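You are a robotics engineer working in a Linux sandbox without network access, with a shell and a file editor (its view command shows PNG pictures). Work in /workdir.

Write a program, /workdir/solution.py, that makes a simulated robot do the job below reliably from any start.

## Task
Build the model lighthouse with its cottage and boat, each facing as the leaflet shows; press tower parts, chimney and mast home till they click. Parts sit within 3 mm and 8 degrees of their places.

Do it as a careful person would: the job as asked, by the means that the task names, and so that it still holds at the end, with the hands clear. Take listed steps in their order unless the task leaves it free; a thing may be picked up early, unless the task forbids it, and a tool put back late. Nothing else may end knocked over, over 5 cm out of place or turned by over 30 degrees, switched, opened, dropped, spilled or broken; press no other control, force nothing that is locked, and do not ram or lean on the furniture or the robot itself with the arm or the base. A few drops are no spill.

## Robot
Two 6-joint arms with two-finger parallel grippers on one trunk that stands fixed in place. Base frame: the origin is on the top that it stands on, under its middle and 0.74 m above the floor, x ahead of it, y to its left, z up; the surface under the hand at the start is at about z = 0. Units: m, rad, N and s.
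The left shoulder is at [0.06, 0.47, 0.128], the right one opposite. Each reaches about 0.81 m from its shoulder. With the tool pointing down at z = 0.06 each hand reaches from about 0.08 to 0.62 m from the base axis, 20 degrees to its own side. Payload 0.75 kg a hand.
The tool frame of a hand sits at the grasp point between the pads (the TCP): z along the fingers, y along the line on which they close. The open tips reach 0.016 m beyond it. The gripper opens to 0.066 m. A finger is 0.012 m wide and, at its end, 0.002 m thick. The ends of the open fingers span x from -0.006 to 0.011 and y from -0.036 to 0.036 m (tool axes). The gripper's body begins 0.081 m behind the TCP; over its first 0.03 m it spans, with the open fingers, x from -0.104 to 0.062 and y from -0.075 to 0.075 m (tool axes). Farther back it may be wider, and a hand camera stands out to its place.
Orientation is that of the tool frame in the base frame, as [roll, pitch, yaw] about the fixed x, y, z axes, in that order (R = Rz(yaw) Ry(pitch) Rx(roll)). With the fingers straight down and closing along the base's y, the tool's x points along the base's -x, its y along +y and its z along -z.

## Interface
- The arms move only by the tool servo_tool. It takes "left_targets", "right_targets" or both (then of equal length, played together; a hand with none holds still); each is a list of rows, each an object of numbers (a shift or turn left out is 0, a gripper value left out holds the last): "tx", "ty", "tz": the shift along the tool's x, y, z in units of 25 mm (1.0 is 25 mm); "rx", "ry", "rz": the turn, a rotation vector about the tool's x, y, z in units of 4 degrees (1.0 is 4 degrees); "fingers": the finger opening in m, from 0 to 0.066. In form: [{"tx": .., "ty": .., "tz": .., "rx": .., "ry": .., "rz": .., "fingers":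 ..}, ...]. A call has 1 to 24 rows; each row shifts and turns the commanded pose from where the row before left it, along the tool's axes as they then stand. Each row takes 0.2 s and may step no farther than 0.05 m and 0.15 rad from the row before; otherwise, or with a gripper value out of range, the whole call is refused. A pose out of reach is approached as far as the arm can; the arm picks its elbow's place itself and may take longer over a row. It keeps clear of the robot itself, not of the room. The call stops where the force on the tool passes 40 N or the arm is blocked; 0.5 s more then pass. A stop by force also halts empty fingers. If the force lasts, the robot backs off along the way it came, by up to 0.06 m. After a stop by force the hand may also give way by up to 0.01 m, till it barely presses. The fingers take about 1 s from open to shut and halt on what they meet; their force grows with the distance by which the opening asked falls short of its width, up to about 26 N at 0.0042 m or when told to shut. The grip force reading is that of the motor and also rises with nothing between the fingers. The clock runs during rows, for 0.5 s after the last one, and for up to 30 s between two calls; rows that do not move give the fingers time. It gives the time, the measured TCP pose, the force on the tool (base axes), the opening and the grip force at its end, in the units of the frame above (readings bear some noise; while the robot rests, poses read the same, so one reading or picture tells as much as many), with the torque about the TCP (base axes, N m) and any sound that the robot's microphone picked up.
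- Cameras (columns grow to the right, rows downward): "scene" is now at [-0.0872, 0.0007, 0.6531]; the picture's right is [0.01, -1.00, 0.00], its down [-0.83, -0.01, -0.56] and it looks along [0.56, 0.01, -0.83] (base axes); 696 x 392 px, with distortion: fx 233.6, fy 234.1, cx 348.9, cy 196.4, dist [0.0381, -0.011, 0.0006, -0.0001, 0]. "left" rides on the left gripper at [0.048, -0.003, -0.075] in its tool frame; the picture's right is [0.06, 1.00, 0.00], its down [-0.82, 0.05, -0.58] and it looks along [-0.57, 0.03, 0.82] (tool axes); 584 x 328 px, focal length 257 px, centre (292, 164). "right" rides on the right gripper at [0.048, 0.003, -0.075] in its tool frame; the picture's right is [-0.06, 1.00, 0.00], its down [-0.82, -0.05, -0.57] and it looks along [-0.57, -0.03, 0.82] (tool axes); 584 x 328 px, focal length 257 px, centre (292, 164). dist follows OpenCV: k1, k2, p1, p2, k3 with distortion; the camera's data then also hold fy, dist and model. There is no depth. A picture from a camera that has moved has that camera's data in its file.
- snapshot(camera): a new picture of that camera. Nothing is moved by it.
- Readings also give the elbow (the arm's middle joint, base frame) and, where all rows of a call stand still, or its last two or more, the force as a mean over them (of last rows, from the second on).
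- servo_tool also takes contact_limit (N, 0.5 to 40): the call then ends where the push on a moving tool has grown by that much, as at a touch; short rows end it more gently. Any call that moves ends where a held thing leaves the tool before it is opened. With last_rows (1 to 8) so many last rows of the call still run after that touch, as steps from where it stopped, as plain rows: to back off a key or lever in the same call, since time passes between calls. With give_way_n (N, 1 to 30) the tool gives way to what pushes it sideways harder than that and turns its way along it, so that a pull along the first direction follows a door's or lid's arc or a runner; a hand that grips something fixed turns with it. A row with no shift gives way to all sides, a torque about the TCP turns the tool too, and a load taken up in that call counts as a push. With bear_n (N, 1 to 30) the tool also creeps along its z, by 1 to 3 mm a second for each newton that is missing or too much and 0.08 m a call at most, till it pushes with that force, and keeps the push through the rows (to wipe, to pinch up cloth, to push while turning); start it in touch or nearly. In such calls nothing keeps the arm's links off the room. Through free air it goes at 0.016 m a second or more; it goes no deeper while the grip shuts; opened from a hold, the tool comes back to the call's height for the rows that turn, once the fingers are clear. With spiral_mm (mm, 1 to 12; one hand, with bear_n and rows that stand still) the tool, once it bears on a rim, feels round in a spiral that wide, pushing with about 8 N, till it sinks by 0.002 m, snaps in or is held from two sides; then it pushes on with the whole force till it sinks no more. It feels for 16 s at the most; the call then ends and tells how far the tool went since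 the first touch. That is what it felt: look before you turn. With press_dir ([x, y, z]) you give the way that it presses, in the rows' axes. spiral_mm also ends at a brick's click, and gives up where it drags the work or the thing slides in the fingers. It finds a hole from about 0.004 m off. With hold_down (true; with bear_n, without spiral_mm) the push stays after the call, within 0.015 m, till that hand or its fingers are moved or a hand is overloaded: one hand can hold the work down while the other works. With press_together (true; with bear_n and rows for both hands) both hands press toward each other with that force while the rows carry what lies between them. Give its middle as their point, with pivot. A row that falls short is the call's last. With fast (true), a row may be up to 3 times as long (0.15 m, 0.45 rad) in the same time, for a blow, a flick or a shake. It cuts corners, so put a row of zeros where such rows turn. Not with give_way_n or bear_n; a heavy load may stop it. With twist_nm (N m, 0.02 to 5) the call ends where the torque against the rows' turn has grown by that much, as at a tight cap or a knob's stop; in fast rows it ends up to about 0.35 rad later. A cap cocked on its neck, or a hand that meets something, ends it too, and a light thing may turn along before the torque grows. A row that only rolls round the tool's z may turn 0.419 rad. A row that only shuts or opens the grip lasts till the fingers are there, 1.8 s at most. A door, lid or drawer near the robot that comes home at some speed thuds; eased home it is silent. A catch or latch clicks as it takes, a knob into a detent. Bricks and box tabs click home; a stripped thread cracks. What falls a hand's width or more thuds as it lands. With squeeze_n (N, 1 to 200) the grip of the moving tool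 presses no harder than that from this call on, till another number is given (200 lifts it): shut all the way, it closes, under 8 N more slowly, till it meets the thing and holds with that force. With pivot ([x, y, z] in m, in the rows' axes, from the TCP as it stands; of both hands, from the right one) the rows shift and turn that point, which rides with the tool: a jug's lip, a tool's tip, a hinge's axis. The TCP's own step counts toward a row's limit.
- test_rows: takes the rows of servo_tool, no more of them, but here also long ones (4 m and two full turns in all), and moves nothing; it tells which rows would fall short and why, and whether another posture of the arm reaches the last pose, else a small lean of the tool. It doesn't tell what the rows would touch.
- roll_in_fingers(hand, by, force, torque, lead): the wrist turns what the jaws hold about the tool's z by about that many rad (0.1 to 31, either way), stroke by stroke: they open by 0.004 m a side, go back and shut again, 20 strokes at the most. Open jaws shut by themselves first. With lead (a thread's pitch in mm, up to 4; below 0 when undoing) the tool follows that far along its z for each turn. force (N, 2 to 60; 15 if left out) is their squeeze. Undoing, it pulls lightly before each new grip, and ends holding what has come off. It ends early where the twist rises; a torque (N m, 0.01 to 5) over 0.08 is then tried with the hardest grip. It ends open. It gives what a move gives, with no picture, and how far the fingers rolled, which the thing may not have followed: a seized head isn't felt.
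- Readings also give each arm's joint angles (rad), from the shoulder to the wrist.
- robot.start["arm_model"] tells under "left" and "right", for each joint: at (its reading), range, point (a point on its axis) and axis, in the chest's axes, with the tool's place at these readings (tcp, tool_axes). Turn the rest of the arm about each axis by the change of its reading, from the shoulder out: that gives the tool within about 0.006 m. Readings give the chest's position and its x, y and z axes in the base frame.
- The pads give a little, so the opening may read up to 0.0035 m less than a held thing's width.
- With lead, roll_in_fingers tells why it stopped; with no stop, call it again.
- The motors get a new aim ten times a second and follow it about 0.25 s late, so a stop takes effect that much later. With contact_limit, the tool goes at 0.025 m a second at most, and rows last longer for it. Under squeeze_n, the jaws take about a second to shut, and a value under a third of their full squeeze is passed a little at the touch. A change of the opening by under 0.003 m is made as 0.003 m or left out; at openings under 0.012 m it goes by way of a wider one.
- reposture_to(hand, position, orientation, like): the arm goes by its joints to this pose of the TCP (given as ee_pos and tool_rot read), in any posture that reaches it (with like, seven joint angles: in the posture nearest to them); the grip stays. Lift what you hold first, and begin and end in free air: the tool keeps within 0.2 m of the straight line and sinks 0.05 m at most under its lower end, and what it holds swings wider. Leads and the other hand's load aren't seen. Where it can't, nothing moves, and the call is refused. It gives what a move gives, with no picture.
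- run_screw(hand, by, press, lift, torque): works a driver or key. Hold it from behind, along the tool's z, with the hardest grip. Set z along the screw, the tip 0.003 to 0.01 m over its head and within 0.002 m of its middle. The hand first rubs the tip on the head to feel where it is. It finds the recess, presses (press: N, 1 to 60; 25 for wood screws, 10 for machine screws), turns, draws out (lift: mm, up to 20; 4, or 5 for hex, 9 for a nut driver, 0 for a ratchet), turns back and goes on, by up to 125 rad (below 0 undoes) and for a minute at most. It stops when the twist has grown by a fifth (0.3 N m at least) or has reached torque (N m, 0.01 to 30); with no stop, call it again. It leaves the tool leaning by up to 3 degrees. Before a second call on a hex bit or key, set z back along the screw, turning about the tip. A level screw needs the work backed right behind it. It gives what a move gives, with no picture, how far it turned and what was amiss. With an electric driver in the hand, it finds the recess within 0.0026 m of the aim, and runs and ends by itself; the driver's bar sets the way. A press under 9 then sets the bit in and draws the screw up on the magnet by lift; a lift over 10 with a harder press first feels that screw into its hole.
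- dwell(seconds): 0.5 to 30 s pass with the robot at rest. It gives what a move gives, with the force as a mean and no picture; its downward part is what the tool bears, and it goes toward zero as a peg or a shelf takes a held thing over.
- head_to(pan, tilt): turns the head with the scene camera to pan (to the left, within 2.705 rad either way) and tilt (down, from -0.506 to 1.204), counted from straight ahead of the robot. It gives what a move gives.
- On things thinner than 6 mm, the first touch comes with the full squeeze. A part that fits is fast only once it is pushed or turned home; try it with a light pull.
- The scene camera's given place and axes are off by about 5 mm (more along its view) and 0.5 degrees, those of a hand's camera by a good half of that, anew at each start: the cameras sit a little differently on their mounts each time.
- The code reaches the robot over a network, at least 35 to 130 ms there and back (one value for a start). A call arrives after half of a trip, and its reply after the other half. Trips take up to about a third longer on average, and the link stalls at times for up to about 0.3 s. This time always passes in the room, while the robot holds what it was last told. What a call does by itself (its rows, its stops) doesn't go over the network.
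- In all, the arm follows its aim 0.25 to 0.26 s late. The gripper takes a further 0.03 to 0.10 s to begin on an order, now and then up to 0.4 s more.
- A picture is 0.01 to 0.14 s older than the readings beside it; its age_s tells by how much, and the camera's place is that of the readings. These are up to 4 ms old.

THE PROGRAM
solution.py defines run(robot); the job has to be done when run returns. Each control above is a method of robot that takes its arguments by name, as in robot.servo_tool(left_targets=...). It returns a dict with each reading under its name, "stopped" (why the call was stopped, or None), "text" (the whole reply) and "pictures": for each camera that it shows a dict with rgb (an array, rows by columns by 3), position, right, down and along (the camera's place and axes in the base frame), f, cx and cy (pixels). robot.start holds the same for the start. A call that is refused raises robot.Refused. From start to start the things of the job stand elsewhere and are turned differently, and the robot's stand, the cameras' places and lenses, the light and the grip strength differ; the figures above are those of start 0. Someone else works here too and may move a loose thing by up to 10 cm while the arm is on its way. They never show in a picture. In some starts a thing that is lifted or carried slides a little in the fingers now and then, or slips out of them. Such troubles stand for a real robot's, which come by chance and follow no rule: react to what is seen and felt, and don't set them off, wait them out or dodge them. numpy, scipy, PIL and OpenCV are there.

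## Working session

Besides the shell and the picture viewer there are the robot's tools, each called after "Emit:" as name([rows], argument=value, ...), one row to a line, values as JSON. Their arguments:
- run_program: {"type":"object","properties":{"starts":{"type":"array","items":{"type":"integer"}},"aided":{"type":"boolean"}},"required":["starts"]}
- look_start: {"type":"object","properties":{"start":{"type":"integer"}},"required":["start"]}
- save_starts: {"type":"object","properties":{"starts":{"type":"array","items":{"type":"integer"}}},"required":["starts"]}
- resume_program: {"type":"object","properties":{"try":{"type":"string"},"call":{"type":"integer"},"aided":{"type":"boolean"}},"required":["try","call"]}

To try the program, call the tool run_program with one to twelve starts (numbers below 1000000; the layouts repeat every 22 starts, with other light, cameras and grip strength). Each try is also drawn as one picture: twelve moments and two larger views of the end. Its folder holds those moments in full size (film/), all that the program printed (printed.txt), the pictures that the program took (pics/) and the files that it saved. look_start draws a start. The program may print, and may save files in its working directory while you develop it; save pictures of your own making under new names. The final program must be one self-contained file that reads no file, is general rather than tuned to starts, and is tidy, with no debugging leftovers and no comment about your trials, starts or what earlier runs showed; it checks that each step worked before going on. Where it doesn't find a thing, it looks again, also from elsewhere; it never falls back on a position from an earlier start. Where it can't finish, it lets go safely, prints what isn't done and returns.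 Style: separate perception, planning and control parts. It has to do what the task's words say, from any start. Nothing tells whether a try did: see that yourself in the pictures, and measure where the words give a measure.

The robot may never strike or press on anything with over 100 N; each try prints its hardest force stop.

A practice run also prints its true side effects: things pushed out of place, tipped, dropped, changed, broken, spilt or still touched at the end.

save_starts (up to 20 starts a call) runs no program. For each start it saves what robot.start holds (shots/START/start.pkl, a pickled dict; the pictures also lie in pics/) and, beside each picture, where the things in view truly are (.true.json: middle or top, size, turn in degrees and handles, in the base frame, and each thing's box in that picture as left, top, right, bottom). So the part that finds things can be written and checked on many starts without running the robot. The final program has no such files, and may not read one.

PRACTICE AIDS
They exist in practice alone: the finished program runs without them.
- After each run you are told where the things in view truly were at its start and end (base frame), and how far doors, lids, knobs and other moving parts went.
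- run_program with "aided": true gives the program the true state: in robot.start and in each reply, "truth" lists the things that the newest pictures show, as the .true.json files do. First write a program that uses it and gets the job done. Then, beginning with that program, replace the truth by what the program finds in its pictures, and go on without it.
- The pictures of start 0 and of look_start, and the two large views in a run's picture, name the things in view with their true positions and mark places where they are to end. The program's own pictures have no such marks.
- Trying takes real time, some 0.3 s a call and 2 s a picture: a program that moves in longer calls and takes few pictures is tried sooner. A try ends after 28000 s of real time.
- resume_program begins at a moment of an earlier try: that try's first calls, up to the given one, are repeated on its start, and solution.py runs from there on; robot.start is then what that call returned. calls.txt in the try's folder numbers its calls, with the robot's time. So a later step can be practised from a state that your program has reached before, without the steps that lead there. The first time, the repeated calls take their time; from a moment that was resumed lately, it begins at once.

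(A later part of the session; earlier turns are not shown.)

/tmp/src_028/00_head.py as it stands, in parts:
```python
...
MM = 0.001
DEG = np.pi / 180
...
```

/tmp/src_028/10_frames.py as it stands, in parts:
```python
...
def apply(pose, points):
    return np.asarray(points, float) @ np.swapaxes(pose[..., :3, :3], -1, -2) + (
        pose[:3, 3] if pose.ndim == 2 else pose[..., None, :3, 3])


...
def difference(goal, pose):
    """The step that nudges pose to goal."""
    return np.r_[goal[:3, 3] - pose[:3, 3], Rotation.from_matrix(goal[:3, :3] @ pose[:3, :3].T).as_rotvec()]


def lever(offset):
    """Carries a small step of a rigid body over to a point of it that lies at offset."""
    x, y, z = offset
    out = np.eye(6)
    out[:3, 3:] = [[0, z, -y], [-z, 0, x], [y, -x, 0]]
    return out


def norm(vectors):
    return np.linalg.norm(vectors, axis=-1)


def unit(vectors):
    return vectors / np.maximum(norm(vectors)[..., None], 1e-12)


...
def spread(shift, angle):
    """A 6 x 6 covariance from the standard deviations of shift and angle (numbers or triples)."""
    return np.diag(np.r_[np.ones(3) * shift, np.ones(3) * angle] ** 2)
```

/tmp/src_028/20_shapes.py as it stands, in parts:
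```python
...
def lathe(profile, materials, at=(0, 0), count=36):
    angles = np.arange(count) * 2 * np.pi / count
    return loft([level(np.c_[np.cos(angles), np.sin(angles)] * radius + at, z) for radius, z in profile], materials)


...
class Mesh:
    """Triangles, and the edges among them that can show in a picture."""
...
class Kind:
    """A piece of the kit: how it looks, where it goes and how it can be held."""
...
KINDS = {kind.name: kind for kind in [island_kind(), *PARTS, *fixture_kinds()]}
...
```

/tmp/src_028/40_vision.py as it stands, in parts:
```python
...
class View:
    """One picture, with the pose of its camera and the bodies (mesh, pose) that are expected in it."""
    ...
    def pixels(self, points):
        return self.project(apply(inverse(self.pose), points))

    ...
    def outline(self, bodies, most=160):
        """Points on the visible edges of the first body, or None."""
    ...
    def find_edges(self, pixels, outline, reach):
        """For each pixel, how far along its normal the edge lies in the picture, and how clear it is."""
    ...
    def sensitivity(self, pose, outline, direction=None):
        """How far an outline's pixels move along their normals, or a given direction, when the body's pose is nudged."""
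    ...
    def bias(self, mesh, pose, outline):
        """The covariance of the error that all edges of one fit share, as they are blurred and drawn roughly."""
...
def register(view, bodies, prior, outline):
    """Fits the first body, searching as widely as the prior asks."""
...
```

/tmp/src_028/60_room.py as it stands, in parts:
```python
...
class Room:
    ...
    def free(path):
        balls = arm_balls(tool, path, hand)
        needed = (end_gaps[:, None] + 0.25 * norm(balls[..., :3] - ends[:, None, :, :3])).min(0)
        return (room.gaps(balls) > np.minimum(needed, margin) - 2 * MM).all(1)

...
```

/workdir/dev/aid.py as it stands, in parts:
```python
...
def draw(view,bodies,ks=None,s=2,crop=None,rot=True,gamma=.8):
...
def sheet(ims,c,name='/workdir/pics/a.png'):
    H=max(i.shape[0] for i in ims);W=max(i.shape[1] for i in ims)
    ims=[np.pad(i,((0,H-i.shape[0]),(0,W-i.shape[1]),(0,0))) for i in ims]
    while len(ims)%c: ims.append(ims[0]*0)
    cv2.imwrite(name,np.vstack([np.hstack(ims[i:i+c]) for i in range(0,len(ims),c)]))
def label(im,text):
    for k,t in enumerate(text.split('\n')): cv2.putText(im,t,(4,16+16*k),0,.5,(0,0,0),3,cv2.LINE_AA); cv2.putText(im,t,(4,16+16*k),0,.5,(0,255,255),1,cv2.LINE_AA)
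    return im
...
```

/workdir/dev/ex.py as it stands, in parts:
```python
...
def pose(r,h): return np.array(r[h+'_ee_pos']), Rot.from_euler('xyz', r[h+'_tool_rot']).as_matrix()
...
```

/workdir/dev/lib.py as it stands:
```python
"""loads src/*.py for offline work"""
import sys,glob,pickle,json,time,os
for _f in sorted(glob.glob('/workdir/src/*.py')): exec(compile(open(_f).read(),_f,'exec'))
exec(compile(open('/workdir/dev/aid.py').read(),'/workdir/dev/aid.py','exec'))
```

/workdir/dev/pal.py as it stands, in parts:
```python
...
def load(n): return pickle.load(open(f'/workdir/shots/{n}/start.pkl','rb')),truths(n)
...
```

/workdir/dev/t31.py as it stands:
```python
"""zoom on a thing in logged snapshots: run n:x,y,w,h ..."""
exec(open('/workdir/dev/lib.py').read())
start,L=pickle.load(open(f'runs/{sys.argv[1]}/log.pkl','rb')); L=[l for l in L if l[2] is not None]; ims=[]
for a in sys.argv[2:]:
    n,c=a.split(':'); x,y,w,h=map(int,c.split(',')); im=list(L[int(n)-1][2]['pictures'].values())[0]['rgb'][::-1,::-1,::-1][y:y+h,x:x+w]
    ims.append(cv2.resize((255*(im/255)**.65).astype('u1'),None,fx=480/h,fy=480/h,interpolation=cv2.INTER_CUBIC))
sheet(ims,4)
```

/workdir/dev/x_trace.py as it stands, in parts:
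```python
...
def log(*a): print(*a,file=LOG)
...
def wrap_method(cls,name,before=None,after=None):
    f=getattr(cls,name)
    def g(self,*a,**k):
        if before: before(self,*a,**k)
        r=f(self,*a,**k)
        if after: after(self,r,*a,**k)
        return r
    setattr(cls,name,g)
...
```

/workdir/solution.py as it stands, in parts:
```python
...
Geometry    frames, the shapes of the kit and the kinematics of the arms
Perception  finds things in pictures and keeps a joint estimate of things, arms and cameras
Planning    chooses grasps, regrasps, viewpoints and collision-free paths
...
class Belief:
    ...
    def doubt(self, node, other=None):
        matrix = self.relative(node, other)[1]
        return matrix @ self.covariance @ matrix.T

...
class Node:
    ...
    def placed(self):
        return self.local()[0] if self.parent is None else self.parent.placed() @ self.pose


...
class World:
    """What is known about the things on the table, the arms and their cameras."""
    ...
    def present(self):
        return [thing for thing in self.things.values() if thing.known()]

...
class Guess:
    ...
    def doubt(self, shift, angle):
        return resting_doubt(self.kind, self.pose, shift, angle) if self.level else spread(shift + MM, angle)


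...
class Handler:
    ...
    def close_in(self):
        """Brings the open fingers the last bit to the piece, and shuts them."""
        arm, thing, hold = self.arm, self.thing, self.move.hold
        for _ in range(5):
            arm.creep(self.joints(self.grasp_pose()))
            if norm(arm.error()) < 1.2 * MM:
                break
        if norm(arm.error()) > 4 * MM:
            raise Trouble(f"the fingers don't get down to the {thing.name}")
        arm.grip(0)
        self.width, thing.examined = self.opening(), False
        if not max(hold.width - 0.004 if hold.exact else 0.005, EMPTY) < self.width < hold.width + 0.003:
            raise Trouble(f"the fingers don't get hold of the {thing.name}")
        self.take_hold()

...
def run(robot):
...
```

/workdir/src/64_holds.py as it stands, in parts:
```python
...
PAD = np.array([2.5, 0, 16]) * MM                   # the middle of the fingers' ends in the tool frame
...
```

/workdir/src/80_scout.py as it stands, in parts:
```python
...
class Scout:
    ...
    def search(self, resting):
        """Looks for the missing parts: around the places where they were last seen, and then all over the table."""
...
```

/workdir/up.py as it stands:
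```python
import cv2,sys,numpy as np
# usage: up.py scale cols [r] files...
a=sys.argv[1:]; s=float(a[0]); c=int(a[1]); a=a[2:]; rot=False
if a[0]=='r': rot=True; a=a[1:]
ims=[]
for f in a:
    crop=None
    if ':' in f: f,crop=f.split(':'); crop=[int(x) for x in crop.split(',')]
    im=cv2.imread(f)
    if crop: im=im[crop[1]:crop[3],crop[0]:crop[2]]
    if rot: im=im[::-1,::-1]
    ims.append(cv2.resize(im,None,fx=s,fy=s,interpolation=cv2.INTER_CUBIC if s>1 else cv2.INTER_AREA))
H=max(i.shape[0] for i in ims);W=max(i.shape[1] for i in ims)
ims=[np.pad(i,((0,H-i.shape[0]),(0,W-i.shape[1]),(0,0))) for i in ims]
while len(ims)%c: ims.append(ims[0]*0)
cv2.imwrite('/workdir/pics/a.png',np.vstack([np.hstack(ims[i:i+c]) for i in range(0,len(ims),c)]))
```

```bash
cd /workdir && cat > dev/t41.py <<'E'
"""error of the estimate at the last look before each try"""
import glob,re,sys,collections
R=collections.defaultdict(list)
for d in [d for a in sys.argv[1:] for d in sorted(glob.glob('/workdir/runs/'+a+'*' if a[0]!='/' else a))]:
    last=None
    for l in open(d+'/log.txt'):
        t=l.split()
        if t and t[0]=='==': part=re.search(r'fit (.*) (left|right) ',l)[1] if t[2]=='fit' else None; last=None
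        if t and t[0]=='look' and 'err' in l: last=l[l.index('err')+3:].strip().replace('tilt ','').replace('yaw ','y')
        if len(t)>1 and t[1][:5]=='lower' and part and last: R[part].append(d[-1]+':'+last); last=None
for k,v in R.items(): print(k.ljust(10)[:17],'  '.join(v))
E
python3 dev/t41.py 029
```

```text
foot       1:[-0.5 0.6 0.6] y-1 0/0  2:[-0.4 0.2 0.4] y-1 1/0  3:[-0.1 0.2 0.3] y0 1/1  5:[-0.8 0.0 0.1] y1 0/0
wide red ring 1:[-0.7 0.4 0.4] 0/0  2:[-0.8 -0.8 0.1] 0/0  3:[-0.8 0.5 -0.6] 0/0  5:[-0.6 0.1 -0.9] 0/0
wide white ring 1:[-0.9 0.1 0.0] 1/0  2:[-0.1 -0.3 0.3] 0/0  3:[-0.7 -0.2 0.1] 0/0  5:[0.3 -0.2 -0.0] 1/0
narrow red ring 1:[-0.9 0.1 0.7] 0/0  2:[-0.2 0.3 -0.5] 0/0  3:[-0.2 0.5 -0.5] 0/0  5:[-0.9 -0.2 -0.2] 1/1
narrow white ring 1:[-0.5 -0.1 -0.5] 0/0  2:[-0.1 0.6 -0.4] 0/1  3:[-0.7 -0.5 0.1] 1/1  5:[-0.2 0.6 0.4] 0/0
gallery    1:[-0.6 0.6 1.4] 1/0  2:[-0.1 0.4 0.0] 1/1  3:[-0.0 0.0 0.8] 1/1  5:[-0.1 0.2 -0.9] 1/1
beacon     1:[1.1 2.1 -2.0] 1/0  2:[0.6 1.3 -1.3] 2/1  3:[4.5 5.1 -3.3] 9/10  3:[0.7 1.4 -0.4] 8/15  3:[2.9 2.9 -2.7] 1/0  5:[2.3 2.2 -2.2] 3/0  5:[1.4 1.7 -0.6] 1/0
glass      1:[-3.1 2.4 2.2] 8/1  1:[-4.2 -2.3 1.2] 15/9  1:[-3.8 -1.9 1.4] 6/0  1:[-3.4 -1.2 1.8] 3/0  1:[-0.7 -0.3 0.3] 0/0  2:[-0.9 -0.3 0.5] 1/0  3:[-1.2 -0.1 4.2] 15/5  3:[-2.1 1.0 5.1] 26/1  3:[-0.6 -1.2 4.6] 21/3  3:[-1.9 -0.5 4.4] 21/1  3:[-0.8 -0.5 1.0] 1/2  3:[3.7 5.3 5.6] 41/1  3:[2.2 7.7 5.3] 41/4  3:[-1.7 1.1 7.5] 47/12  5:[2.2 0.9 3.1] 11/1
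dome       1:[-0.5 0.6 0.9] 1/0  2:[-0.2 0.8 0.2] 1/0  5:[1.6 0.9 -0.6] 2/0
cottage    1:[-0.2 0.2 0.8] y0 1/1  2:[-0.4 2.2 -0.3] y0 1/1  5:[0.1 -0.3 -0.3] y-0 0/1
roof       1:[0.6 0.7 -0.5] y0 0/0  2:[-0.4 0.7 -0.0] y0 0/0  5:[0.3 0.3 -0.4] y0 0/0
chimney    1:[-1.7 1.7 0.0] 172/0  2:[-1.4 1.5 -0.0] 172/9  5:[-1.1 0.3 1.1] 180/1
boat       1:[0.6 1.0 -0.9] y0 1/0  2:[-0.0 0.4 -0.6] y1 0/0  2:[-0.1 0.8 -0.8] y0 2/1  5:[0.1 1.3 0.6] y-0 1/0  5:[0.1 1.0 -0.4] y-1 1/1  5:[1.3 0.9 -1.3] y1 1/0
wheelhouse 1:[-0.8 0.3 0.2] y179 2/1  2:[1.1 -1.0 -0.4] y0 1/0  5:[-0.8 0.2 1.2] y89 0/0
mast       1:[0.4 0.3 0.8] 2/1  2:[0.0 -0.3 0.3] 1/1  5:[-1.4 1.4 0.7] 0/0
```

```bash
cd /workdir && awk '/== 466 pick/,/ 530 /' runs/029_start1/log.txt | grep -v "^    4[67]" | cut -c1-150 | head -48; R=runs/029_start1; ls $R/v04[89]*.jpg $R/v05*.jpg | tr '\n' ' '
```

```text
== 466 pick glass right exact w31 lean 40 at [ 0.46  -0.313  0.034] q [ 0.11  0.53  1.63  0.69  1.33 -2.16]
  look 473 r islan 0.84 ft 0.95 dome 0.81 glass 0.55  err[0.7 -1.4 -0.3] tilt 0/0
  look 476 r islan 0.83 ft 0.94 dome 0.82 glass 0.58  err[0.7 -1.5 -0.3] tilt 0/0
  look 480 r ft 0.89 dome 0.84 glass 0.67  err[0.7 -1.5 -0.3] tilt 0/0
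    481 creep e[0.1 0.6 1.3] lag 3 -4 4 5 -5 -6 F 1 -0 4 op 47.0 
    482 creep e[-0.6 0.1 -0.2] lag 2 -4 2 8 -4 -3 F 2 -1 4 op 47.0 
    483 creep e[-0.6 0.4 0.1] lag 1 -5 4 8 -9 -1 F 0 -0 3 op 47.0 
    484 creep e[-0.0 0.8 0.2] lag 0 -6 5 7 -8 0 F 2 0 4 op 47.0 
  look 485 r ft 0.88 dome 0.96 glass 0.69  err[0.7 -1.5 -0.3] tilt 0/0
    486 creep e[-1.4 0.7 0.0] lag 0 -2 -2 6 -3 4 F 1 -1 4 op 47.0 
    487 creep e[-1.9 0.5 -2.2] lag -1 -6 -4 6 -3 0 F -8 -1 1 op 47.0 
    488 creep e[-1.6 0.3 -2.1] lag -2 -7 -7 5 -1 -3 F -4 -1 2 op 47.0 
    489 creep e[-1.6 0.3 -2.1] lag -2 -9 -10 5 0 0 F -3 0 0 op 47.0 
    490 creep e[-1.4 0.3 -2.0] lag -3 -10 -12 5 0 1 F -8 -0 0 op 47.0 
    491 grip e[-0.3 -0.6 -1.5] lag 0 -10 -10 4 0 1 F -7 -0 0 op 29.0 
    492 creep e[-0.8 -0.8 -4.1] lag 0 -31 -11 5 2 2 F 1 -0 -7 op 29.0 
    493 creep e[-0.5 -0.1 -2.6] lag 0 -32 -14 3 5 3 F 2 0 -7 op 29.0 
    494 creep e[-0.3 -0.0 0.4] lag 0 -30 -14 1 2 1 F 1 -0 -7 op 29.0 
    495 creep e[0.2 0.4 0.8] lag 0 -31 -12 -1 0 0 F 4 1 -7 op 29.0 
  look 497 r glass 0.57  err[0.3 -0.8 0.0] tilt 1/0
== 497 fit glass right exact w31 lean 40 at [ 0.5   -0.072  0.247] q [ 0.74  0.42  1.08  0.02  1.01 -0.05]
    499 travel e[0.4 -0.4 1.1] lag 2 -28 -14 -3 -2 0 F 1 -1 -6 op 29.0 
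  look 500 r glass 0.62 galle 0.81 beaco 0.73  err[0.6 1.5 2.5] tilt 0/8
    501 creep e[-0.5 2.3 2.6] lag 0 -32 -4 -4 -5 2 F 13 12 6 op 29.0 
    502 creep e[-1.5 0.3 2.1] lag -2 -4 -8 0 -5 0 F -5 -4 -1 op 29.0  rel[-10.6 -8.6 58.4] tilt 0.2
    503 creep e[-0.9 -0.3 0.6] lag -2 -3 -11 1 -5 -1 F -4 -4 -1 op 29.0  rel[-5.5 -4.8 49.2] tilt 0.1
    504 creep e[-0.3 -1.1 -3.4] lag -1 -3 -19 2 -2 0 F -10 -8 -4 op 29.0  rel[-0.3 -1.2 37.6] tilt 0.4
  look 505 r glass 0.65 galle 0.74 beaco 0.59  err[-0.2 1.0 2.5] tilt 8/0
    506 creep e[0.6 -0.5 1.2] lag 0 -7 -4 3 -14 2 F -5 -4 0 op 29.0  rel[0.6 -0.6 38.3] tilt 0.3
    507 creep e[0.9 1.2 1.6] lag 0 -27 0 0 -11 3 F 9 10 5 op 29.0  rel[1.0 1.3 34.8] tilt 0.2
    508 creep e[1.2 0.5 -1.4] lag 1 -30 -1 -5 -8 9 F 12 11 4 op 29.0  rel[1.2 0.5 28.0] tilt 0.1
    509 creep e[1.3 -0.1 -1.7] lag 2 -33 0 -4 -10 2 F 12 12 4 op 29.0  rel[1.2 -0.1 23.9] tilt 0.3
    510 creep e[1.8 -0.9 -0.7] lag 3 -34 1 2 -9 -4 F 14 11 4 op 29.0  rel[1.8 -0.9 21.0] tilt 0.1
    511 creep e[0.4 -0.5 -1.0] lag 2 -33 -1 3 -7 -4 F 14 11 5 op 29.0  rel[0.4 -0.6 16.9] tilt 0.1
    512 creep e[0.4 -0.6 1.6] lag 2 -32 2 7 -11 -8 F 12 11 3 op 29.0  rel[0.5 -0.5 15.6] tilt 0.1
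  look 513 r glass 0.64 galle 0.74  err[-3.1 2.4 2.2] tilt 8/1
    514 lower0 e[-1.2 1.6 -2.5] lag 0 -2 -7 -3 1 5 F 0 1 5 op 29.0  rel[-3.1 2.8 12.7] tilt 0.9
    515 lower0 e[0.4 -0.1 -0.0] lag -4 -2 -6 1 3 -2 F 2 2 6 op 29.0  rel[-2.7 2.7 12.7] tilt 0.9
    516 lower3 e[0.2 -0.2 0.0] lag -6 2 -6 -2 5 0 F -4 -3 3 op 29.0  rel[-2.5 2.5 12.7] tilt 0.8
    517 lower6 e[-0.0 0.0 -0.0] lag -6 7 -2 0 8 -3 F -9 -7 3 op 29.0  rel[-2.5 2.5 12.7] tilt 0.9
    518 lower9 e[0.1 -0.2 -0.1] lag -6 10 6 1 4 -5 F -5 -4 9 op 29.0  rel[-2.5 2.3 12.6] tilt 0.9
    519 lower0 e[-0.1 -0.0 0.0] lag -13 -1 -2 0 0 -3 F -1 2 6 op 29.0  rel[-2.6 2.3 12.6] tilt 0.9
    520 lower3 e[0.3 -0.1 0.0] lag -14 2 -1 -5 0 -4 F -9 -5 2 op 29.0  rel[-2.3 2.3 12.7] tilt 0.6
    521 lower6 e[-0.0 -0.1 0.0] lag -15 8 0 -2 5 -7 F -3 0 9 op 29.0  rel[-2.3 2.2 12.7] tilt 0.7
    522 lower9 e[0.2 -0.0 -0.3] lag -15 12 3 -1 11 -8 F -4 -1 10 op 29.0  rel[-2.1 2.2 12.4] tilt 0.7
    523 lower0 e[-0.3 0.2 -0.2] lag -20 -2 -4 -5 6 0 F 2 6 8 op 29.0  rel[-2.4 2.3 12.2] tilt 0.9
    524 lower3 e[-0.2 -0.2 0.0] lag -22 1 0 -10 0 2 F -9 -4 2 op 29.0  rel[-2.6 2.0 12.2] tilt 0.8
    525 lower6 e[0.2 -0.1 0.0] lag -22 8 1 -10 7 0 F -6 -1 6 op 29.0  rel[-2.4 2.0 12.3] tilt 0.7
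runs/029_start1/v0480.jpg runs/029_start1/v0485.jpg runs/029_start1/v0497.jpg runs/029_start1/v0500.jpg runs/029_start1/v0505.jpg runs/029_start1/v0513.jpg runs/029_start1/v0530.jpg runs/029_start1/v0538.jpg runs/029_start1/v0555.jpg runs/029_start1/v0563.jpg runs/029_start1/v0583.jpg runs/029_start1/v0591.jpg 
```

```bash
cd /workdir && R=runs/029_start1; python3 up.py 1.0 4 $R/v0485.jpg:260,90,620,490 $R/v0500.jpg:260,90,620,490 $R/v0505.jpg:260,90,620,490 $R/v0513.jpg:260,90,620,490; cp pics/a.png /tmp/a1.png;  python3 dev/t31.py 029_start1 485:215,120,150,200 500:215,120,150,200 505:215,120,150,200 513:215,120,150,200; python3 -c "
import cv2,numpy as np
a=cv2.imread('/tmp/a1.png');b=cv2.imread('/workdir/pics/a.png');w=min(a.shape[1],b.shape[1]);cv2.imwrite('/workdir/pics/a.png',np.vstack([a[:,:w],b[:,:w]]))"
```

```text
(no output)
```

View /workdir/pics/a.png

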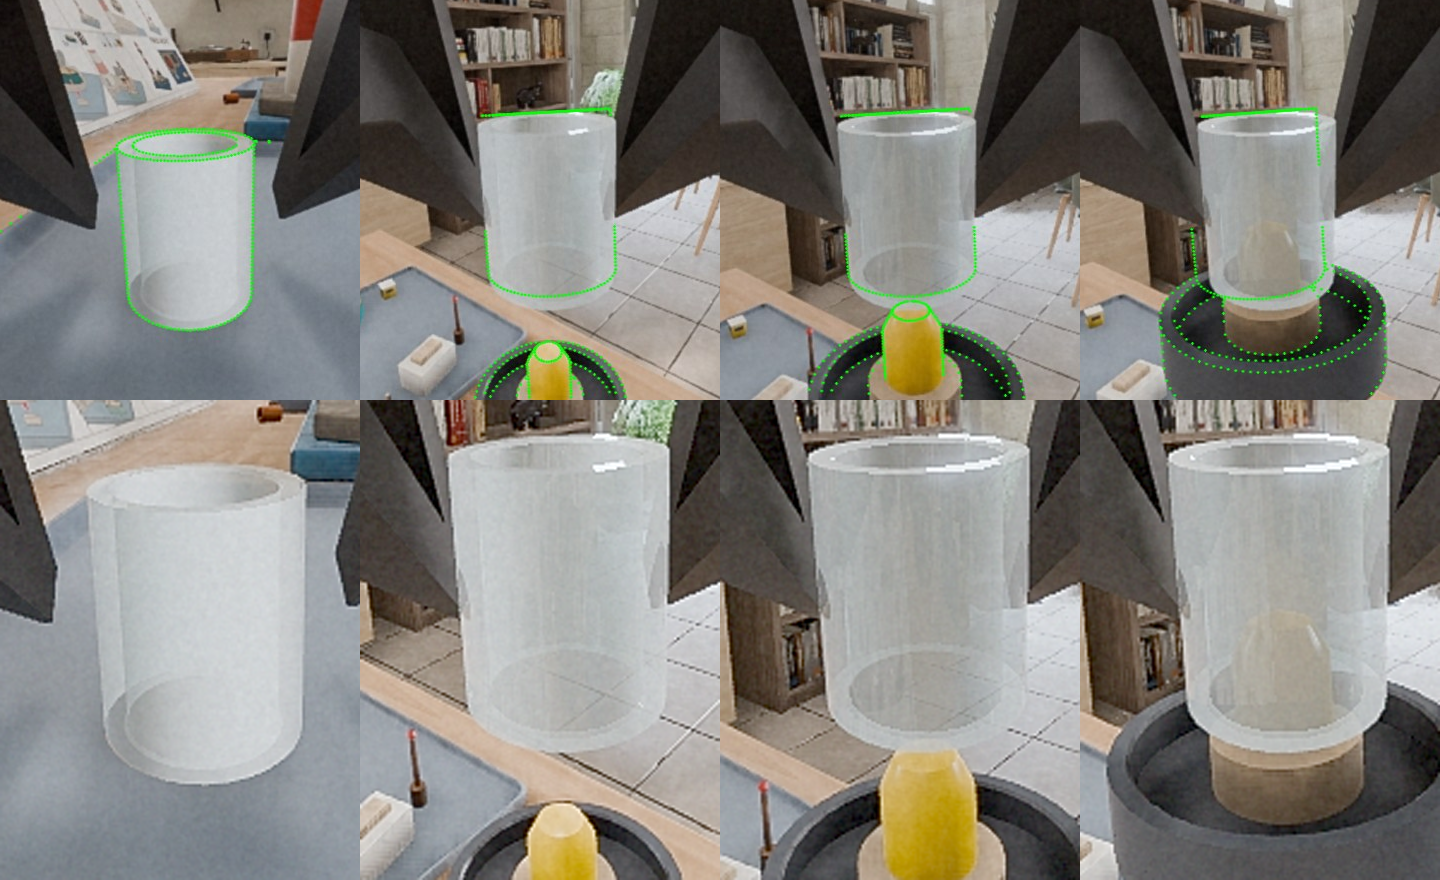

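```bash
cd /workdir && cp -r src /tmp/src_029 && cat > dev/rp.py <<'E'
"""exact offline replay of a run with its own code; dumps the in-hand looks. usage: rp.py run"""
import sys,os,pickle,re
run_=sys.argv[1]; os.makedirs('/tmp/rp/'+run_,exist_ok=True); os.chdir('/tmp/rp/'+run_)
text=open(f'/workdir/runs/{run_}/solution.py').read()
exec(compile(text,'sol','exec'))
KEEP=False
class Replay:
    class Refused(Exception): pass
    def __init__(s):
        s.start,s.log=pickle.load(open(f'/workdir/runs/{run_}/log.pkl','rb')); s.i=0
    def __getattr__(s,name):
        if name[0]=='_': raise AttributeError(name)
        def call(**kw):
            if s.i>=len(s.log): raise EOFError
            n,_,r=s.log[s.i]; assert n==name,(s.i,n,name); s.i+=1
            if r is None: raise s.Refused()
            s.last=r; return dict(r,text='')
        return call
R=Replay(); cases=[]; G={}
def held(h,r): G.update(pose=h.thing.pose.copy(),n=SPY.n,k=0)
wrap_method(Handler,'take_hold',after=held)
_sight=World.sight
def sight(w,shot,thing,slack=None):
    if isinstance(thing.parent,Tool) and thing.name not in shot.qualities:
        cam=w.cameras[shot.side]; pic=R.last['pictures'][shot.side]; tool=thing.parent.placed()
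        cases.append(dict(run=run_,n=SPY.n,kind=thing.name,pic=pic,usable=np.packbits(shot.view.usable),cam=cam.placed(),tool=tool,grasp=G['pose'],now=thing.pose.copy(),k=G['k'],n0=G['n'],
            others=[(t.kind.name,t.placed()) for t in w.present() if t is not thing],doubt=w.belief.doubt(thing,cam),true=SPY.truth.get(thing.name),opening=w.openings[shot.side])); G['k']+=1
    return _sight(w,shot,thing,slack)
World.sight=sight
cv2.imwrite=lambda *a:0
try: run(R)
except BaseException as e: print('ended',repr(e)[:100])
pickle.dump(cases,open(f'/tmp/rp/{run_}.pkl','wb')); print(run_,len(cases),R.i,len(R.log))
E
(python3 dev/rp.py 029_start1; python3 dev/rp.py 029_start2) > /tmp/rp1.txt 2>&1 &
(python3 dev/rp.py 029_start3; python3 dev/rp.py 029_start5) > /tmp/rp2.txt 2>&1; wait; tail -n 3 /tmp/rp1.txt /tmp/rp2.txt | cut -c1-200; grep "^029" /tmp/rp?.txt
```

```text
==> /tmp/rp1.txt <==
The model is built.
calls 991 real 157
029_start2 62 991 991

==> /tmp/rp2.txt <==

calls 580 real 147
029_start5 28 580 1614
/tmp/rp1.txt:029_start1 55 965 1310
/tmp/rp1.txt:029_start2 62 991 991
/tmp/rp2.txt:029_start3 54 1060 1060
/tmp/rp2.txt:029_start5 28 580 1614
```

```bash
cd /workdir && cat > dev/t42.py <<'E'
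"""in-hand cases: fit from the grasp pose, constrained and free. usage: t42.py kind [show]"""
exec(open('/workdir/dev/lib.py').read())
CASES=[c for f in sorted(glob.glob('/tmp/rp/*.pkl')) for c in pickle.load(open(f,'rb'))]
def setup(c):
    v=View(c['pic']); v.pose=c['cam']; v.usable=np.unpackbits(c['usable']).reshape(v.usable.shape)>0
    return v,KINDS[c['kind']],c['tool']@c['grasp'],[(KINDS[n].mesh,P) for n,P in c['others']]
def slipcov(c,P,shift,angle):
    T=c['tool']; R=np.kron(np.eye(2),T[:3,:3]); L=lever(P[:3,3]-apply(T,PAD/2))@R
    return L@spread((shift,.1*shift,shift),(angle/5,angle,angle/5))@L.T
def fitit(c,v,k,P,others,cov):
    B=[(k.mesh,P)]+others; o=v.outline(B)
    if o is None: return None
    prior=cov+v.bias(k.mesh,P,o); f=register(v,B,prior,o)
    return f
def rel(c,P,Q,k):
    T=c['tool'][:3,:3].T; a=np.cross(P[:3,2],Q[:3,2])
    return '[%s | %s]'%(' '.join('%4.1f'%x for x in T@(apply(Q,k.mesh.middle)-apply(P,k.mesh.middle))/MM),' '.join('%3.0f'%x for x in np.degrees(np.arcsin(np.clip(T@a,-1,1)))))
if __name__=='__main__':
  ims=[]
  for c in CASES:
    if c['kind'] not in sys.argv[1].split(','): continue
    v,k,P,others=setup(c); tight=spread(.5*MM,1*DEG)
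    F=[fitit(c,v,k,P,others,tight+x) for x in (0,slipcov(c,P,3*MM,7*DEG),slipcov(c,P,6*MM,18*DEG))]
    t=c['true']; tl=lambda Q:np.degrees(np.arccos(np.clip(abs(Q[2,2]),-1,1)))
    print(c['run'][-1],c['n'],c['k'],'true %2d grasp %2.0f'%(min(t['tilt'],180-t['tilt']),tl(P)),' '.join('%.2f %s t%2.0f'%(f.quality,rel(c,P,f.pose,k),tl(f.pose)) if f else 'None' for f in F))
    if len(sys.argv)>2 and str(c['n']) in sys.argv[2].split(','):
        f=max(F,key=lambda f:f.quality if f else 0); m=v.pixels(apply(P,k.mesh.middle)[None])[0]; h=int(k.mesh.radius*257/norm(P[:3,3]-v.pose[:3,3])*1.3)+8
        ims.append(label(draw(v,[(k.mesh,f.pose)]+others,[0],s=180/h,crop=(m[0]-h,m[1]-h,2*h,2*h)),'%d'%c['n']))
  if ims: sheet(ims,4)
E
python3 dev/t42.py beacon; python3 dev/t42.py glass | head -24
```

```text
1 431 0 true  0 grasp  0 0.74 [-1.8 -0.2  3.0 |   0  -1  -0] t 1 0.84 [-2.7 -0.2  4.2 |   0  -2  -0] t 2 0.85 [-3.3 -0.3  5.3 |   0  -1  -0] t 1
1 434 1 true  2 grasp  2 0.78 [-1.9 -0.3  2.9 |   0  -1  -0] t 1 0.86 [-2.4 -0.3  3.4 |   0  -2  -0] t 1 0.87 [-3.1 -0.3  4.8 |   0  -1  -0] t 1
1 439 2 true  2 grasp  2 0.77 [-0.9 -0.1  1.6 |   0  -1  -0] t 2 0.82 [-2.3 -0.2  3.6 |   0  -1  -0] t 1 0.81 [-2.6 -0.3  4.0 |   0  -0  -0] t 2
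1 443 3 true  1 grasp  1 0.75 [-1.7 -0.2  2.6 |  -0  -1   0] t 1 0.80 [-1.8 -0.2  2.1 |   0  -4  -0] t 2 0.83 [-2.5 -0.3  3.5 |   0  -2  -0] t 1
2 431 0 true  1 grasp  0 0.74 [-1.0  0.1  2.8 |   0  -2  -0] t 1 0.79 [-1.1  0.1  3.0 |   0  -4  -0] t 3 0.78 [-1.2  0.1  3.1 |   0  -3  -0] t 3
2 434 1 true  2 grasp  2 0.74 [-1.1  0.0  2.7 |  -0  -2   0] t 1 0.77 [-1.4  0.0  3.2 |  -0  -2   0] t 0 0.79 [-1.6 -0.1  3.7 |  -0  -2   0] t 1
2 439 2 true  2 grasp  2 0.70 [-0.4  0.1  1.7 |  -0  -1   0] t 0 0.72 [-0.7  0.0  1.9 |  -0  -3   0] t 1 0.72 [-0.7  0.1  1.9 |  -0  -3   0] t 1
2 443 3 true  2 grasp  3 0.67 [-0.5  0.1  1.8 |  -0  -1   0] t 1 0.71 [-0.9  0.0  2.5 |  -0  -1   0] t 1 0.75 [ 1.2 -0.0  0.4 |   2  33  -1] t35
3 605 0 true  1 grasp  1 0.62 [-1.7 -0.1  3.9 |   0  -1  -0] t 0 0.79 [-3.0 -0.1  5.9 |   0  -3  -0] t 2 0.80 [-3.8 -0.1  7.5 |   0  -2  -0] t 1
3 608 1 true  3 grasp  3 0.72 [-1.9  0.1  2.7 |   0  -1  -0] t 2 0.80 [-1.7  0.1  2.4 |   1  -5  -0] t 2 0.80 [-1.7  0.1  2.5 |   0  -5  -0] t 2
3 613 2 true  2 grasp  2 0.63 [-0.3  0.3  0.5 |   0  -0  -0] t 2 0.69 [-0.2  0.3  0.2 |   0  -4  -0] t 2 0.73 [-1.5  0.2  2.0 |  -0  12   0] t14
3 617 3 true  9 grasp 10 0.60 [-0.9  0.4  0.9 |   0  -1  -0] t10 0.75 [-0.6  0.3  0.1 |   0  -7  -0] t17 0.76 [-0.2  0.4 -0.6 |   0  -8  -0] t17
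3 653 4 true  1 grasp  1 0.67 [-0.7  0.1  1.0 |   0  -1  -0] t 1 0.76 [-1.0  0.1  1.1 |   0  -5  -0] t 5 0.75 [-1.2  0.2  1.4 |   0  -6  -0] t 5
3 657 5 true  8 grasp  8 0.60 [-1.2  0.4  2.6 |   0  -1  -0] t 9 0.74 [-0.4  0.2 -0.6 |  -1  -7   0] t16 0.71 [-0.3  0.2 -1.0 |  -1  -8   1] t16
3 689 6 true  7 grasp  6 0.70 [-0.9  0.1  2.0 |  -0  -0   0] t 6 0.75 [-1.5  0.2  3.2 |  -1  -0   0] t 6 0.76 [-1.7  0.2  3.9 |  -1   1   0] t 7
3 693 7 true  1 grasp  1 0.66 [-0.1  0.2  0.0 |   0  -1  -0] t 2 0.80 [-0.7  0.2  0.2 |   0  -6  -0] t 6 0.80 [-0.5  0.2 -0.1 |   0  -6  -0] t 6
5 557 0 true  1 grasp  1 0.73 [-1.4 -0.1  2.5 |  -1  -1   1] t 1 0.81 [-1.1 -0.0  2.0 |  -1  -5   0] t 4 0.82 [-1.2 -0.1  2.1 |  -1  -5   1] t 4
5 560 1 true  3 grasp  3 0.52 [ 0.6  0.1 -1.5 |  -0   1   0] t 4 0.76 [-1.4  0.0  6.0 |   0  -2  -0] t 1 0.76 [-1.8 -0.0  7.2 |   0  -1  -0] t 2
5 565 2 true  3 grasp  3 0.38 [ 0.3 -0.1 -1.2 |  -1   1   0] t 4 0.70 [-0.1  0.1  3.4 |   0  -5  -0] t 2 0.68 [-0.3  0.1  3.7 |  -0  -5   0] t 2
5 569 3 true  3 grasp  3 0.38 [ 0.4  0.0 -1.2 |  -0   1   0] t 4 0.67 [-0.0  0.0  3.2 |   0  -5  -0] t 2 0.66 [-0.6  0.0  4.5 |   0  -4  -0] t 1
1 497 0 true  1 grasp  1 0.56 [ 0.4  0.0 -0.9 |   0   0  -0] t 1 0.56 [ 0.4  0.0 -0.9 |   0   0  -0] t 1 0.55 [ 0.4  0.0 -0.9 |   0   0  -0] t 1
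1 500 1 true  0 grasp  0 0.53 [ 0.5  0.0 -1.1 |  -0  -0   0] t 1 0.69 [ 1.9 -0.8 -5.4 |  -0   8   0] t 8 0.69 [ 1.9 -0.8 -5.5 |  -0   9   0] t 8
1 505 2 true  8 grasp  8 0.76 [ 0.5  0.1 -1.0 |  -0  -0   0] t 8 0.76 [ 0.5  0.0 -1.0 |  -0  -0   0] t 8 0.76 [ 0.5  0.0 -1.0 |  -0  -0   0] t 8
1 513 3 true  8 grasp  9 0.83 [ 0.5  0.0 -1.2 |  -0  -0   0] t 9 0.83 [ 0.6  0.0 -1.2 |  -0  -0   0] t 9 0.83 [ 0.6  0.0 -1.2 |  -0  -0   0] t 9
1 530 4 true  7 grasp  9 0.75 [ 0.4  0.1 -0.9 |  -0   1   0] t 8 0.75 [ 0.4  0.0 -0.9 |  -0   1   0] t 8 0.69 [ 1.4 -0.6 -3.9 |  -1   7   1] t 3
1 538 5 true 15 grasp 16 0.80 [ 0.6 -0.0 -1.1 |  -0   1   0] t15 0.80 [ 0.6 -0.0 -1.2 |  -0   1   0] t15 0.72 [ 0.3  0.1  0.1 |   0   4  -0] t12
1 555 6 true  6 grasp  9 0.74 [ 0.4  0.1 -1.1 |  -0   2   0] t 7 0.68 [-2.4  0.3  0.7 |  -0   7   0] t 4 0.70 [ 1.7 -0.8 -4.6 |  -1   9   1] t 2
1 563 7 true  6 grasp  9 0.80 [ 0.5  0.1 -1.2 |  -0   3   0] t 7 0.80 [ 0.6  0.0 -1.2 |  -0   3   0] t 6 0.75 [ 1.7  1.4 -4.4 |  -0   9   0] t 3
1 583 8 true  3 grasp  9 0.68 [-0.0  0.1 -1.2 |  -1   6   0] t 3 0.79 [ 0.7 -0.2 -2.8 |  -0   9   0] t 2 0.79 [ 0.7 -0.2 -2.8 |  -0   9   0] t 2
1 591 9 true  3 grasp  9 0.79 [ 0.2  0.0 -1.5 |  -0   6   0] t 3 0.85 [ 0.6 -0.1 -2.7 |  -0   9   0] t 1 0.85 [ 0.6 -0.1 -2.8 |  -0   9   0] t 1
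1 619 10 true  2 grasp  9 0.71 [-0.0 -0.1 -1.1 |  -1   6   1] t 3 0.77 [ 0.3 -0.1 -2.3 |  -1   9   1] t 1 0.78 [ 0.3 -0.1 -2.3 |  -1   9   1] t 1
1 670 0 true  0 grasp  0 0.95 [ 0.7 -0.1  0.2 |  -0  -0   0] t 0 0.95 [ 0.7 -0.1  0.2 |  -0  -0   0] t 0 0.92 [ 0.7 -0.1  0.3 |  -0  -0   0] t 0
1 673 1 true  0 grasp  0 0.83 [ 0.8 -0.0  0.1 |  -0  -0   0] t 0 0.74 [ 0.8 -0.0  0.1 |  -0   0   0] t 0 0.74 [ 0.8 -0.0  0.2 |  -0   0   0] t 0
1 678 2 true  0 grasp  0 0.76 [ 0.7 -0.0 -0.1 |  -0  -0   0] t 0 0.76 [ 0.7 -0.0  0.0 |  -0   0   0] t 0 0.76 [ 0.8 -0.0  0.0 |  -0   0   0] t 0
1 686 3 true  0 grasp  0 0.87 [ 0.9 -0.0 -0.1 |  -0  -0   0] t 0 0.90 [ 0.9 -0.0 -0.3 |  -0  -0   0] t 0 0.87 [ 0.9 -0.0  0.1 |  -0   1   0] t 1
2 479 0 true  0 grasp  0 0.66 [ 0.3 -0.2 -0.7 |  -0  -0   0] t 0 0.66 [ 0.4 -0.2 -0.8 |  -0  -0   0] t 0 0.67 [ 0.4 -0.2 -0.8 |  -0  -0   0] t 0
2 482 1 true  1 grasp  1 0.59 [ 0.6  0.1 -1.1 |   0  -0  -0] t 1 0.59 [ 0.6  0.2 -1.2 |   1  -0  -0] t 1 0.60 [ 0.6  0.2 -1.2 |   1  -0  -0] t 2
2 487 2 true  0 grasp  0 0.63 [ 0.7  0.1 -1.2 |   0  -0  -0] t 1 0.62 [ 0.7  0.1 -1.3 |   1  -0  -0] t 1 0.63 [ 0.7  0.1 -1.3 |   1  -0  -0] t 1
2 495 3 true  1 grasp  0 0.68 [ 0.8  0.0 -1.3 |   0  -0  -0] t 1 0.67 [ 0.8  0.0 -1.4 |   0  -0  -0] t 1 0.68 [ 0.8  0.0 -1.4 |   0  -0  -0] t 1
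3 726 0 true  0 grasp  1 0.46 [ 0.2  0.0 -0.3 |  -0  -0   0] t 0 0.57 [-6.2  0.2 -3.6 |   0  13  -0] t13 0.48 [-6.2  0.3 -4.2 |   1  11  -1] t11
3 729 1 true 12 grasp 13 0.43 [ 0.3  0.4 -0.9 |   0  -1  -0] t14 0.66 [-3.9  0.5 -3.9 |   1  14  -1] t 1 0.39 [-0.4  0.9 -0.3 |  -1  29   1] t17
3 734 2 true 14 grasp 14 0.46 [ 0.4  0.3 -1.2 |   0  -1  -0] t15 0.57 [-3.7  0.8 -2.4 |   2  12  -1] t 1 0.47 [-3.2  0.6 -3.0 |   2  16  -1] t 2
3 742 3 true 15 grasp 15 0.48 [ 0.6  0.3 -1.1 |   0  -0  -0] t16 0.54 [-0.0 -0.5 -5.3 |   0  15  -0] t 2 0.48 [ 0.7  0.3 -1.2 |   0  -0  -0] t16
3 760 4 true 26 grasp 15 0.33 [ 0.1 -0.0 -1.6 |   0  -2  -0] t17 0.57 [-1.6 -0.5 -5.3 |   1  14  -1] t 4 0.44 [-0.6  1.3 -8.4 |  -3  10   2] t 5
```

```bash
cd /workdir && cat > dev/t43.py <<'E'
exec(open('/workdir/dev/t42.py').read().split("if __name__")[0])
ims=[]
for c in CASES:
    if c['kind']!=sys.argv[1] or '%s:%d'%(c['run'][-1],c['n']) not in sys.argv[2:]: continue
    v,k,P,others=setup(c); f=fitit(c,v,k,P,others,spread(.5*MM,1*DEG)+slipcov(c,P,3*MM,2*DEG))
    m=v.pixels(apply(P,k.mesh.middle)[None])[0]; h=int(k.mesh.radius*257/norm(P[:3,3]-v.pose[:3,3])*1.0)+2
    v.image=c['pic']['rgb'].astype('f4')
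    ims.append(label(draw(v,[(k.mesh,f.pose)]+others,[0],s=240/h,crop=(int(m[0]-h*.7),int(m[1]-h),int(1.4*h),2*h),gamma=.6),'%d'%c['n']))
sheet(ims,5)
E
python3 dev/t43.py beacon 1:431 1:443 2:431 2:443 5:557
```

```text
(no output)
```

View /workdir/pics/a.png

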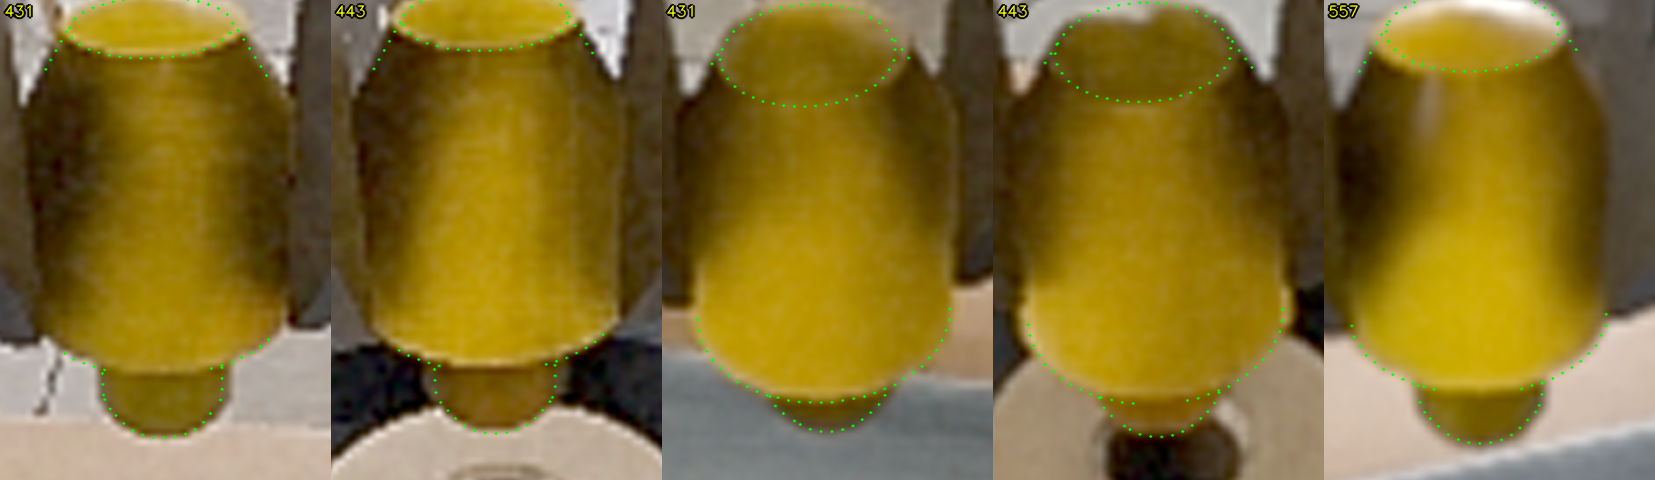

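```bash
cd /workdir && cat > dev/t44.py <<'E'
exec(open('/workdir/dev/t42.py').read().split("if __name__")[0])
def prof(p): return np.array([(0,0),(p[0],0),(p[2],p[1]),(p[2],p[3]),(p[7],p[3]),(p[7],p[4]),(p[5],p[6]),(0,p[6])])
p=np.array([2.7,1.5,3.7,7.5,21,4.7,26,7.5]); p0=p.copy(); sig=np.array([1,1,1,1,2,1,.25,.15])
use=[c for c in CASES if c['kind']=='beacon' and c['k']<={'1':3,'2':3,'3':7,'5':0}[c['run'][-1]]]
for it in range(6):
    mesh=Mesh([lathe(prof(p),'yellow',count=24)]); k=Kind('b',mesh,[],True); H=np.diag(1/sig**2); g=(p0-p)/sig**2; qs=[]; ds=[]
    for c in use:
        v,_,P,others=setup(c); cov=spread(.5*MM,1*DEG)+slipcov(c,P,1.5*MM,1*DEG); f=fitit(c,v,k,P,others,cov); o=f.outline; qs.append(f.quality); ds.append((c['tool'][:3,:3].T@(f.pose-P)[:3,3])[2]/MM)
        px=v.pixels(apply(f.pose,o.points)); off,cl=v.find_edges(px,o,2); w=cl/(1+(off/.6)**2)*min(o.gap/3,1.5)
        rz=np.c_[norm(o.points[:,:2]),o.points[:,2]]/MM; Pf=prof(p); seg=Pf[1:]-Pf[:-1]
        t=np.clip(((rz[:,None]-Pf[:-1])*seg).sum(-1)/(seg**2).sum(-1),0,1); i=norm(Pf[:-1]+t[...,None]*seg-rz[:,None]).argmin(1); t=t[np.arange(len(i)),i][:,None]
        J=[]
        for j in range(len(p)):
            D=(prof(p+.01*np.eye(len(p))[j])-Pf); d=D[i]*(1-t)+D[i+1]*t
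            q=o.points+np.c_[unit(o.points[:,:2])*d[:,:1],d[:,1]]*MM; J.append(((v.pixels(apply(f.pose,q))-px)*o.normals).sum(1)/.01)
        J=np.array(J).T; A=v.sensitivity(f.pose,o); S=np.linalg.inv(cov+v.bias(mesh,P,o))
        Haa=A.T@(A*w[:,None])+S; Hap=A.T@(J*w[:,None]); ga=A.T@(w*off)+S@difference(P,f.pose)
        H+=J.T@(J*w[:,None])-Hap.T@np.linalg.solve(Haa,Hap); g+=J.T@(w*off)-Hap.T@np.linalg.solve(Haa,ga)
    print(p.round(2),'q %.3f'%np.mean(qs),'dz',np.round(ds,1)); p=p+np.linalg.solve(H,g)
print(np.sqrt(np.diag(np.linalg.inv(H))).round(2))
E
python3 dev/t44.py
```

```text
[ 2.7  1.5  3.7  7.5 21.   4.7 26.   7.5] q 0.728 dz [4.3 3.4 2.4 3.4 3.5 3.4 2.2 2.4 5.8 3.4 0.6 1.2 1.4 3.7 2.7 0.6 2.9]
[ 1.99  1.88  3.63  7.83 20.48  4.8  25.54  7.37] q 0.775 dz [ 2.1  1.8  0.8  1.   1.5  1.7  0.3  0.9  3.9  1.1 -1.  -0.6  1.5  2.1  0.6  0.   0.7]
[ 1.53  2.14  3.62  8.17 20.55  4.86 25.56  7.38] q 0.794 dz [ 1.6  1.1  0.1  0.3  1.   1.2  0.1  0.7  3.3  0.7 -0.5 -1.2  0.8  1.5  0.  -0.7  0.3]
[ 1.34  2.23  3.63  8.31 20.55  4.89 25.59  7.4 ] q 0.792 dz [ 1.4  1.  -0.   0.2  1.1  1.2  0.   0.7  3.2  0.5 -1.8 -1.2  0.6  1.1 -0.1 -0.7  0.3]
[ 1.29  2.24  3.64  8.36 20.47  4.91 25.6   7.42] q 0.791 dz [ 1.5  1.1 -0.1  0.2  0.9  1.3  0.2  0.8  3.3  0.5 -1.8 -1.1  0.5  1.5 -0.2 -0.6  0.3]
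[ 1.22  2.24  3.65  8.39 20.45  4.92 25.61  7.43] q 0.795 dz [ 1.4  1.  -0.2  0.2  1.   1.5  0.1  0.7  3.2  0.7 -1.8 -1.   0.5  1.5 -0.2 -0.5  0.2]
[0.34 0.27 0.08 0.24 0.55 0.06 0.2  0.09]
```

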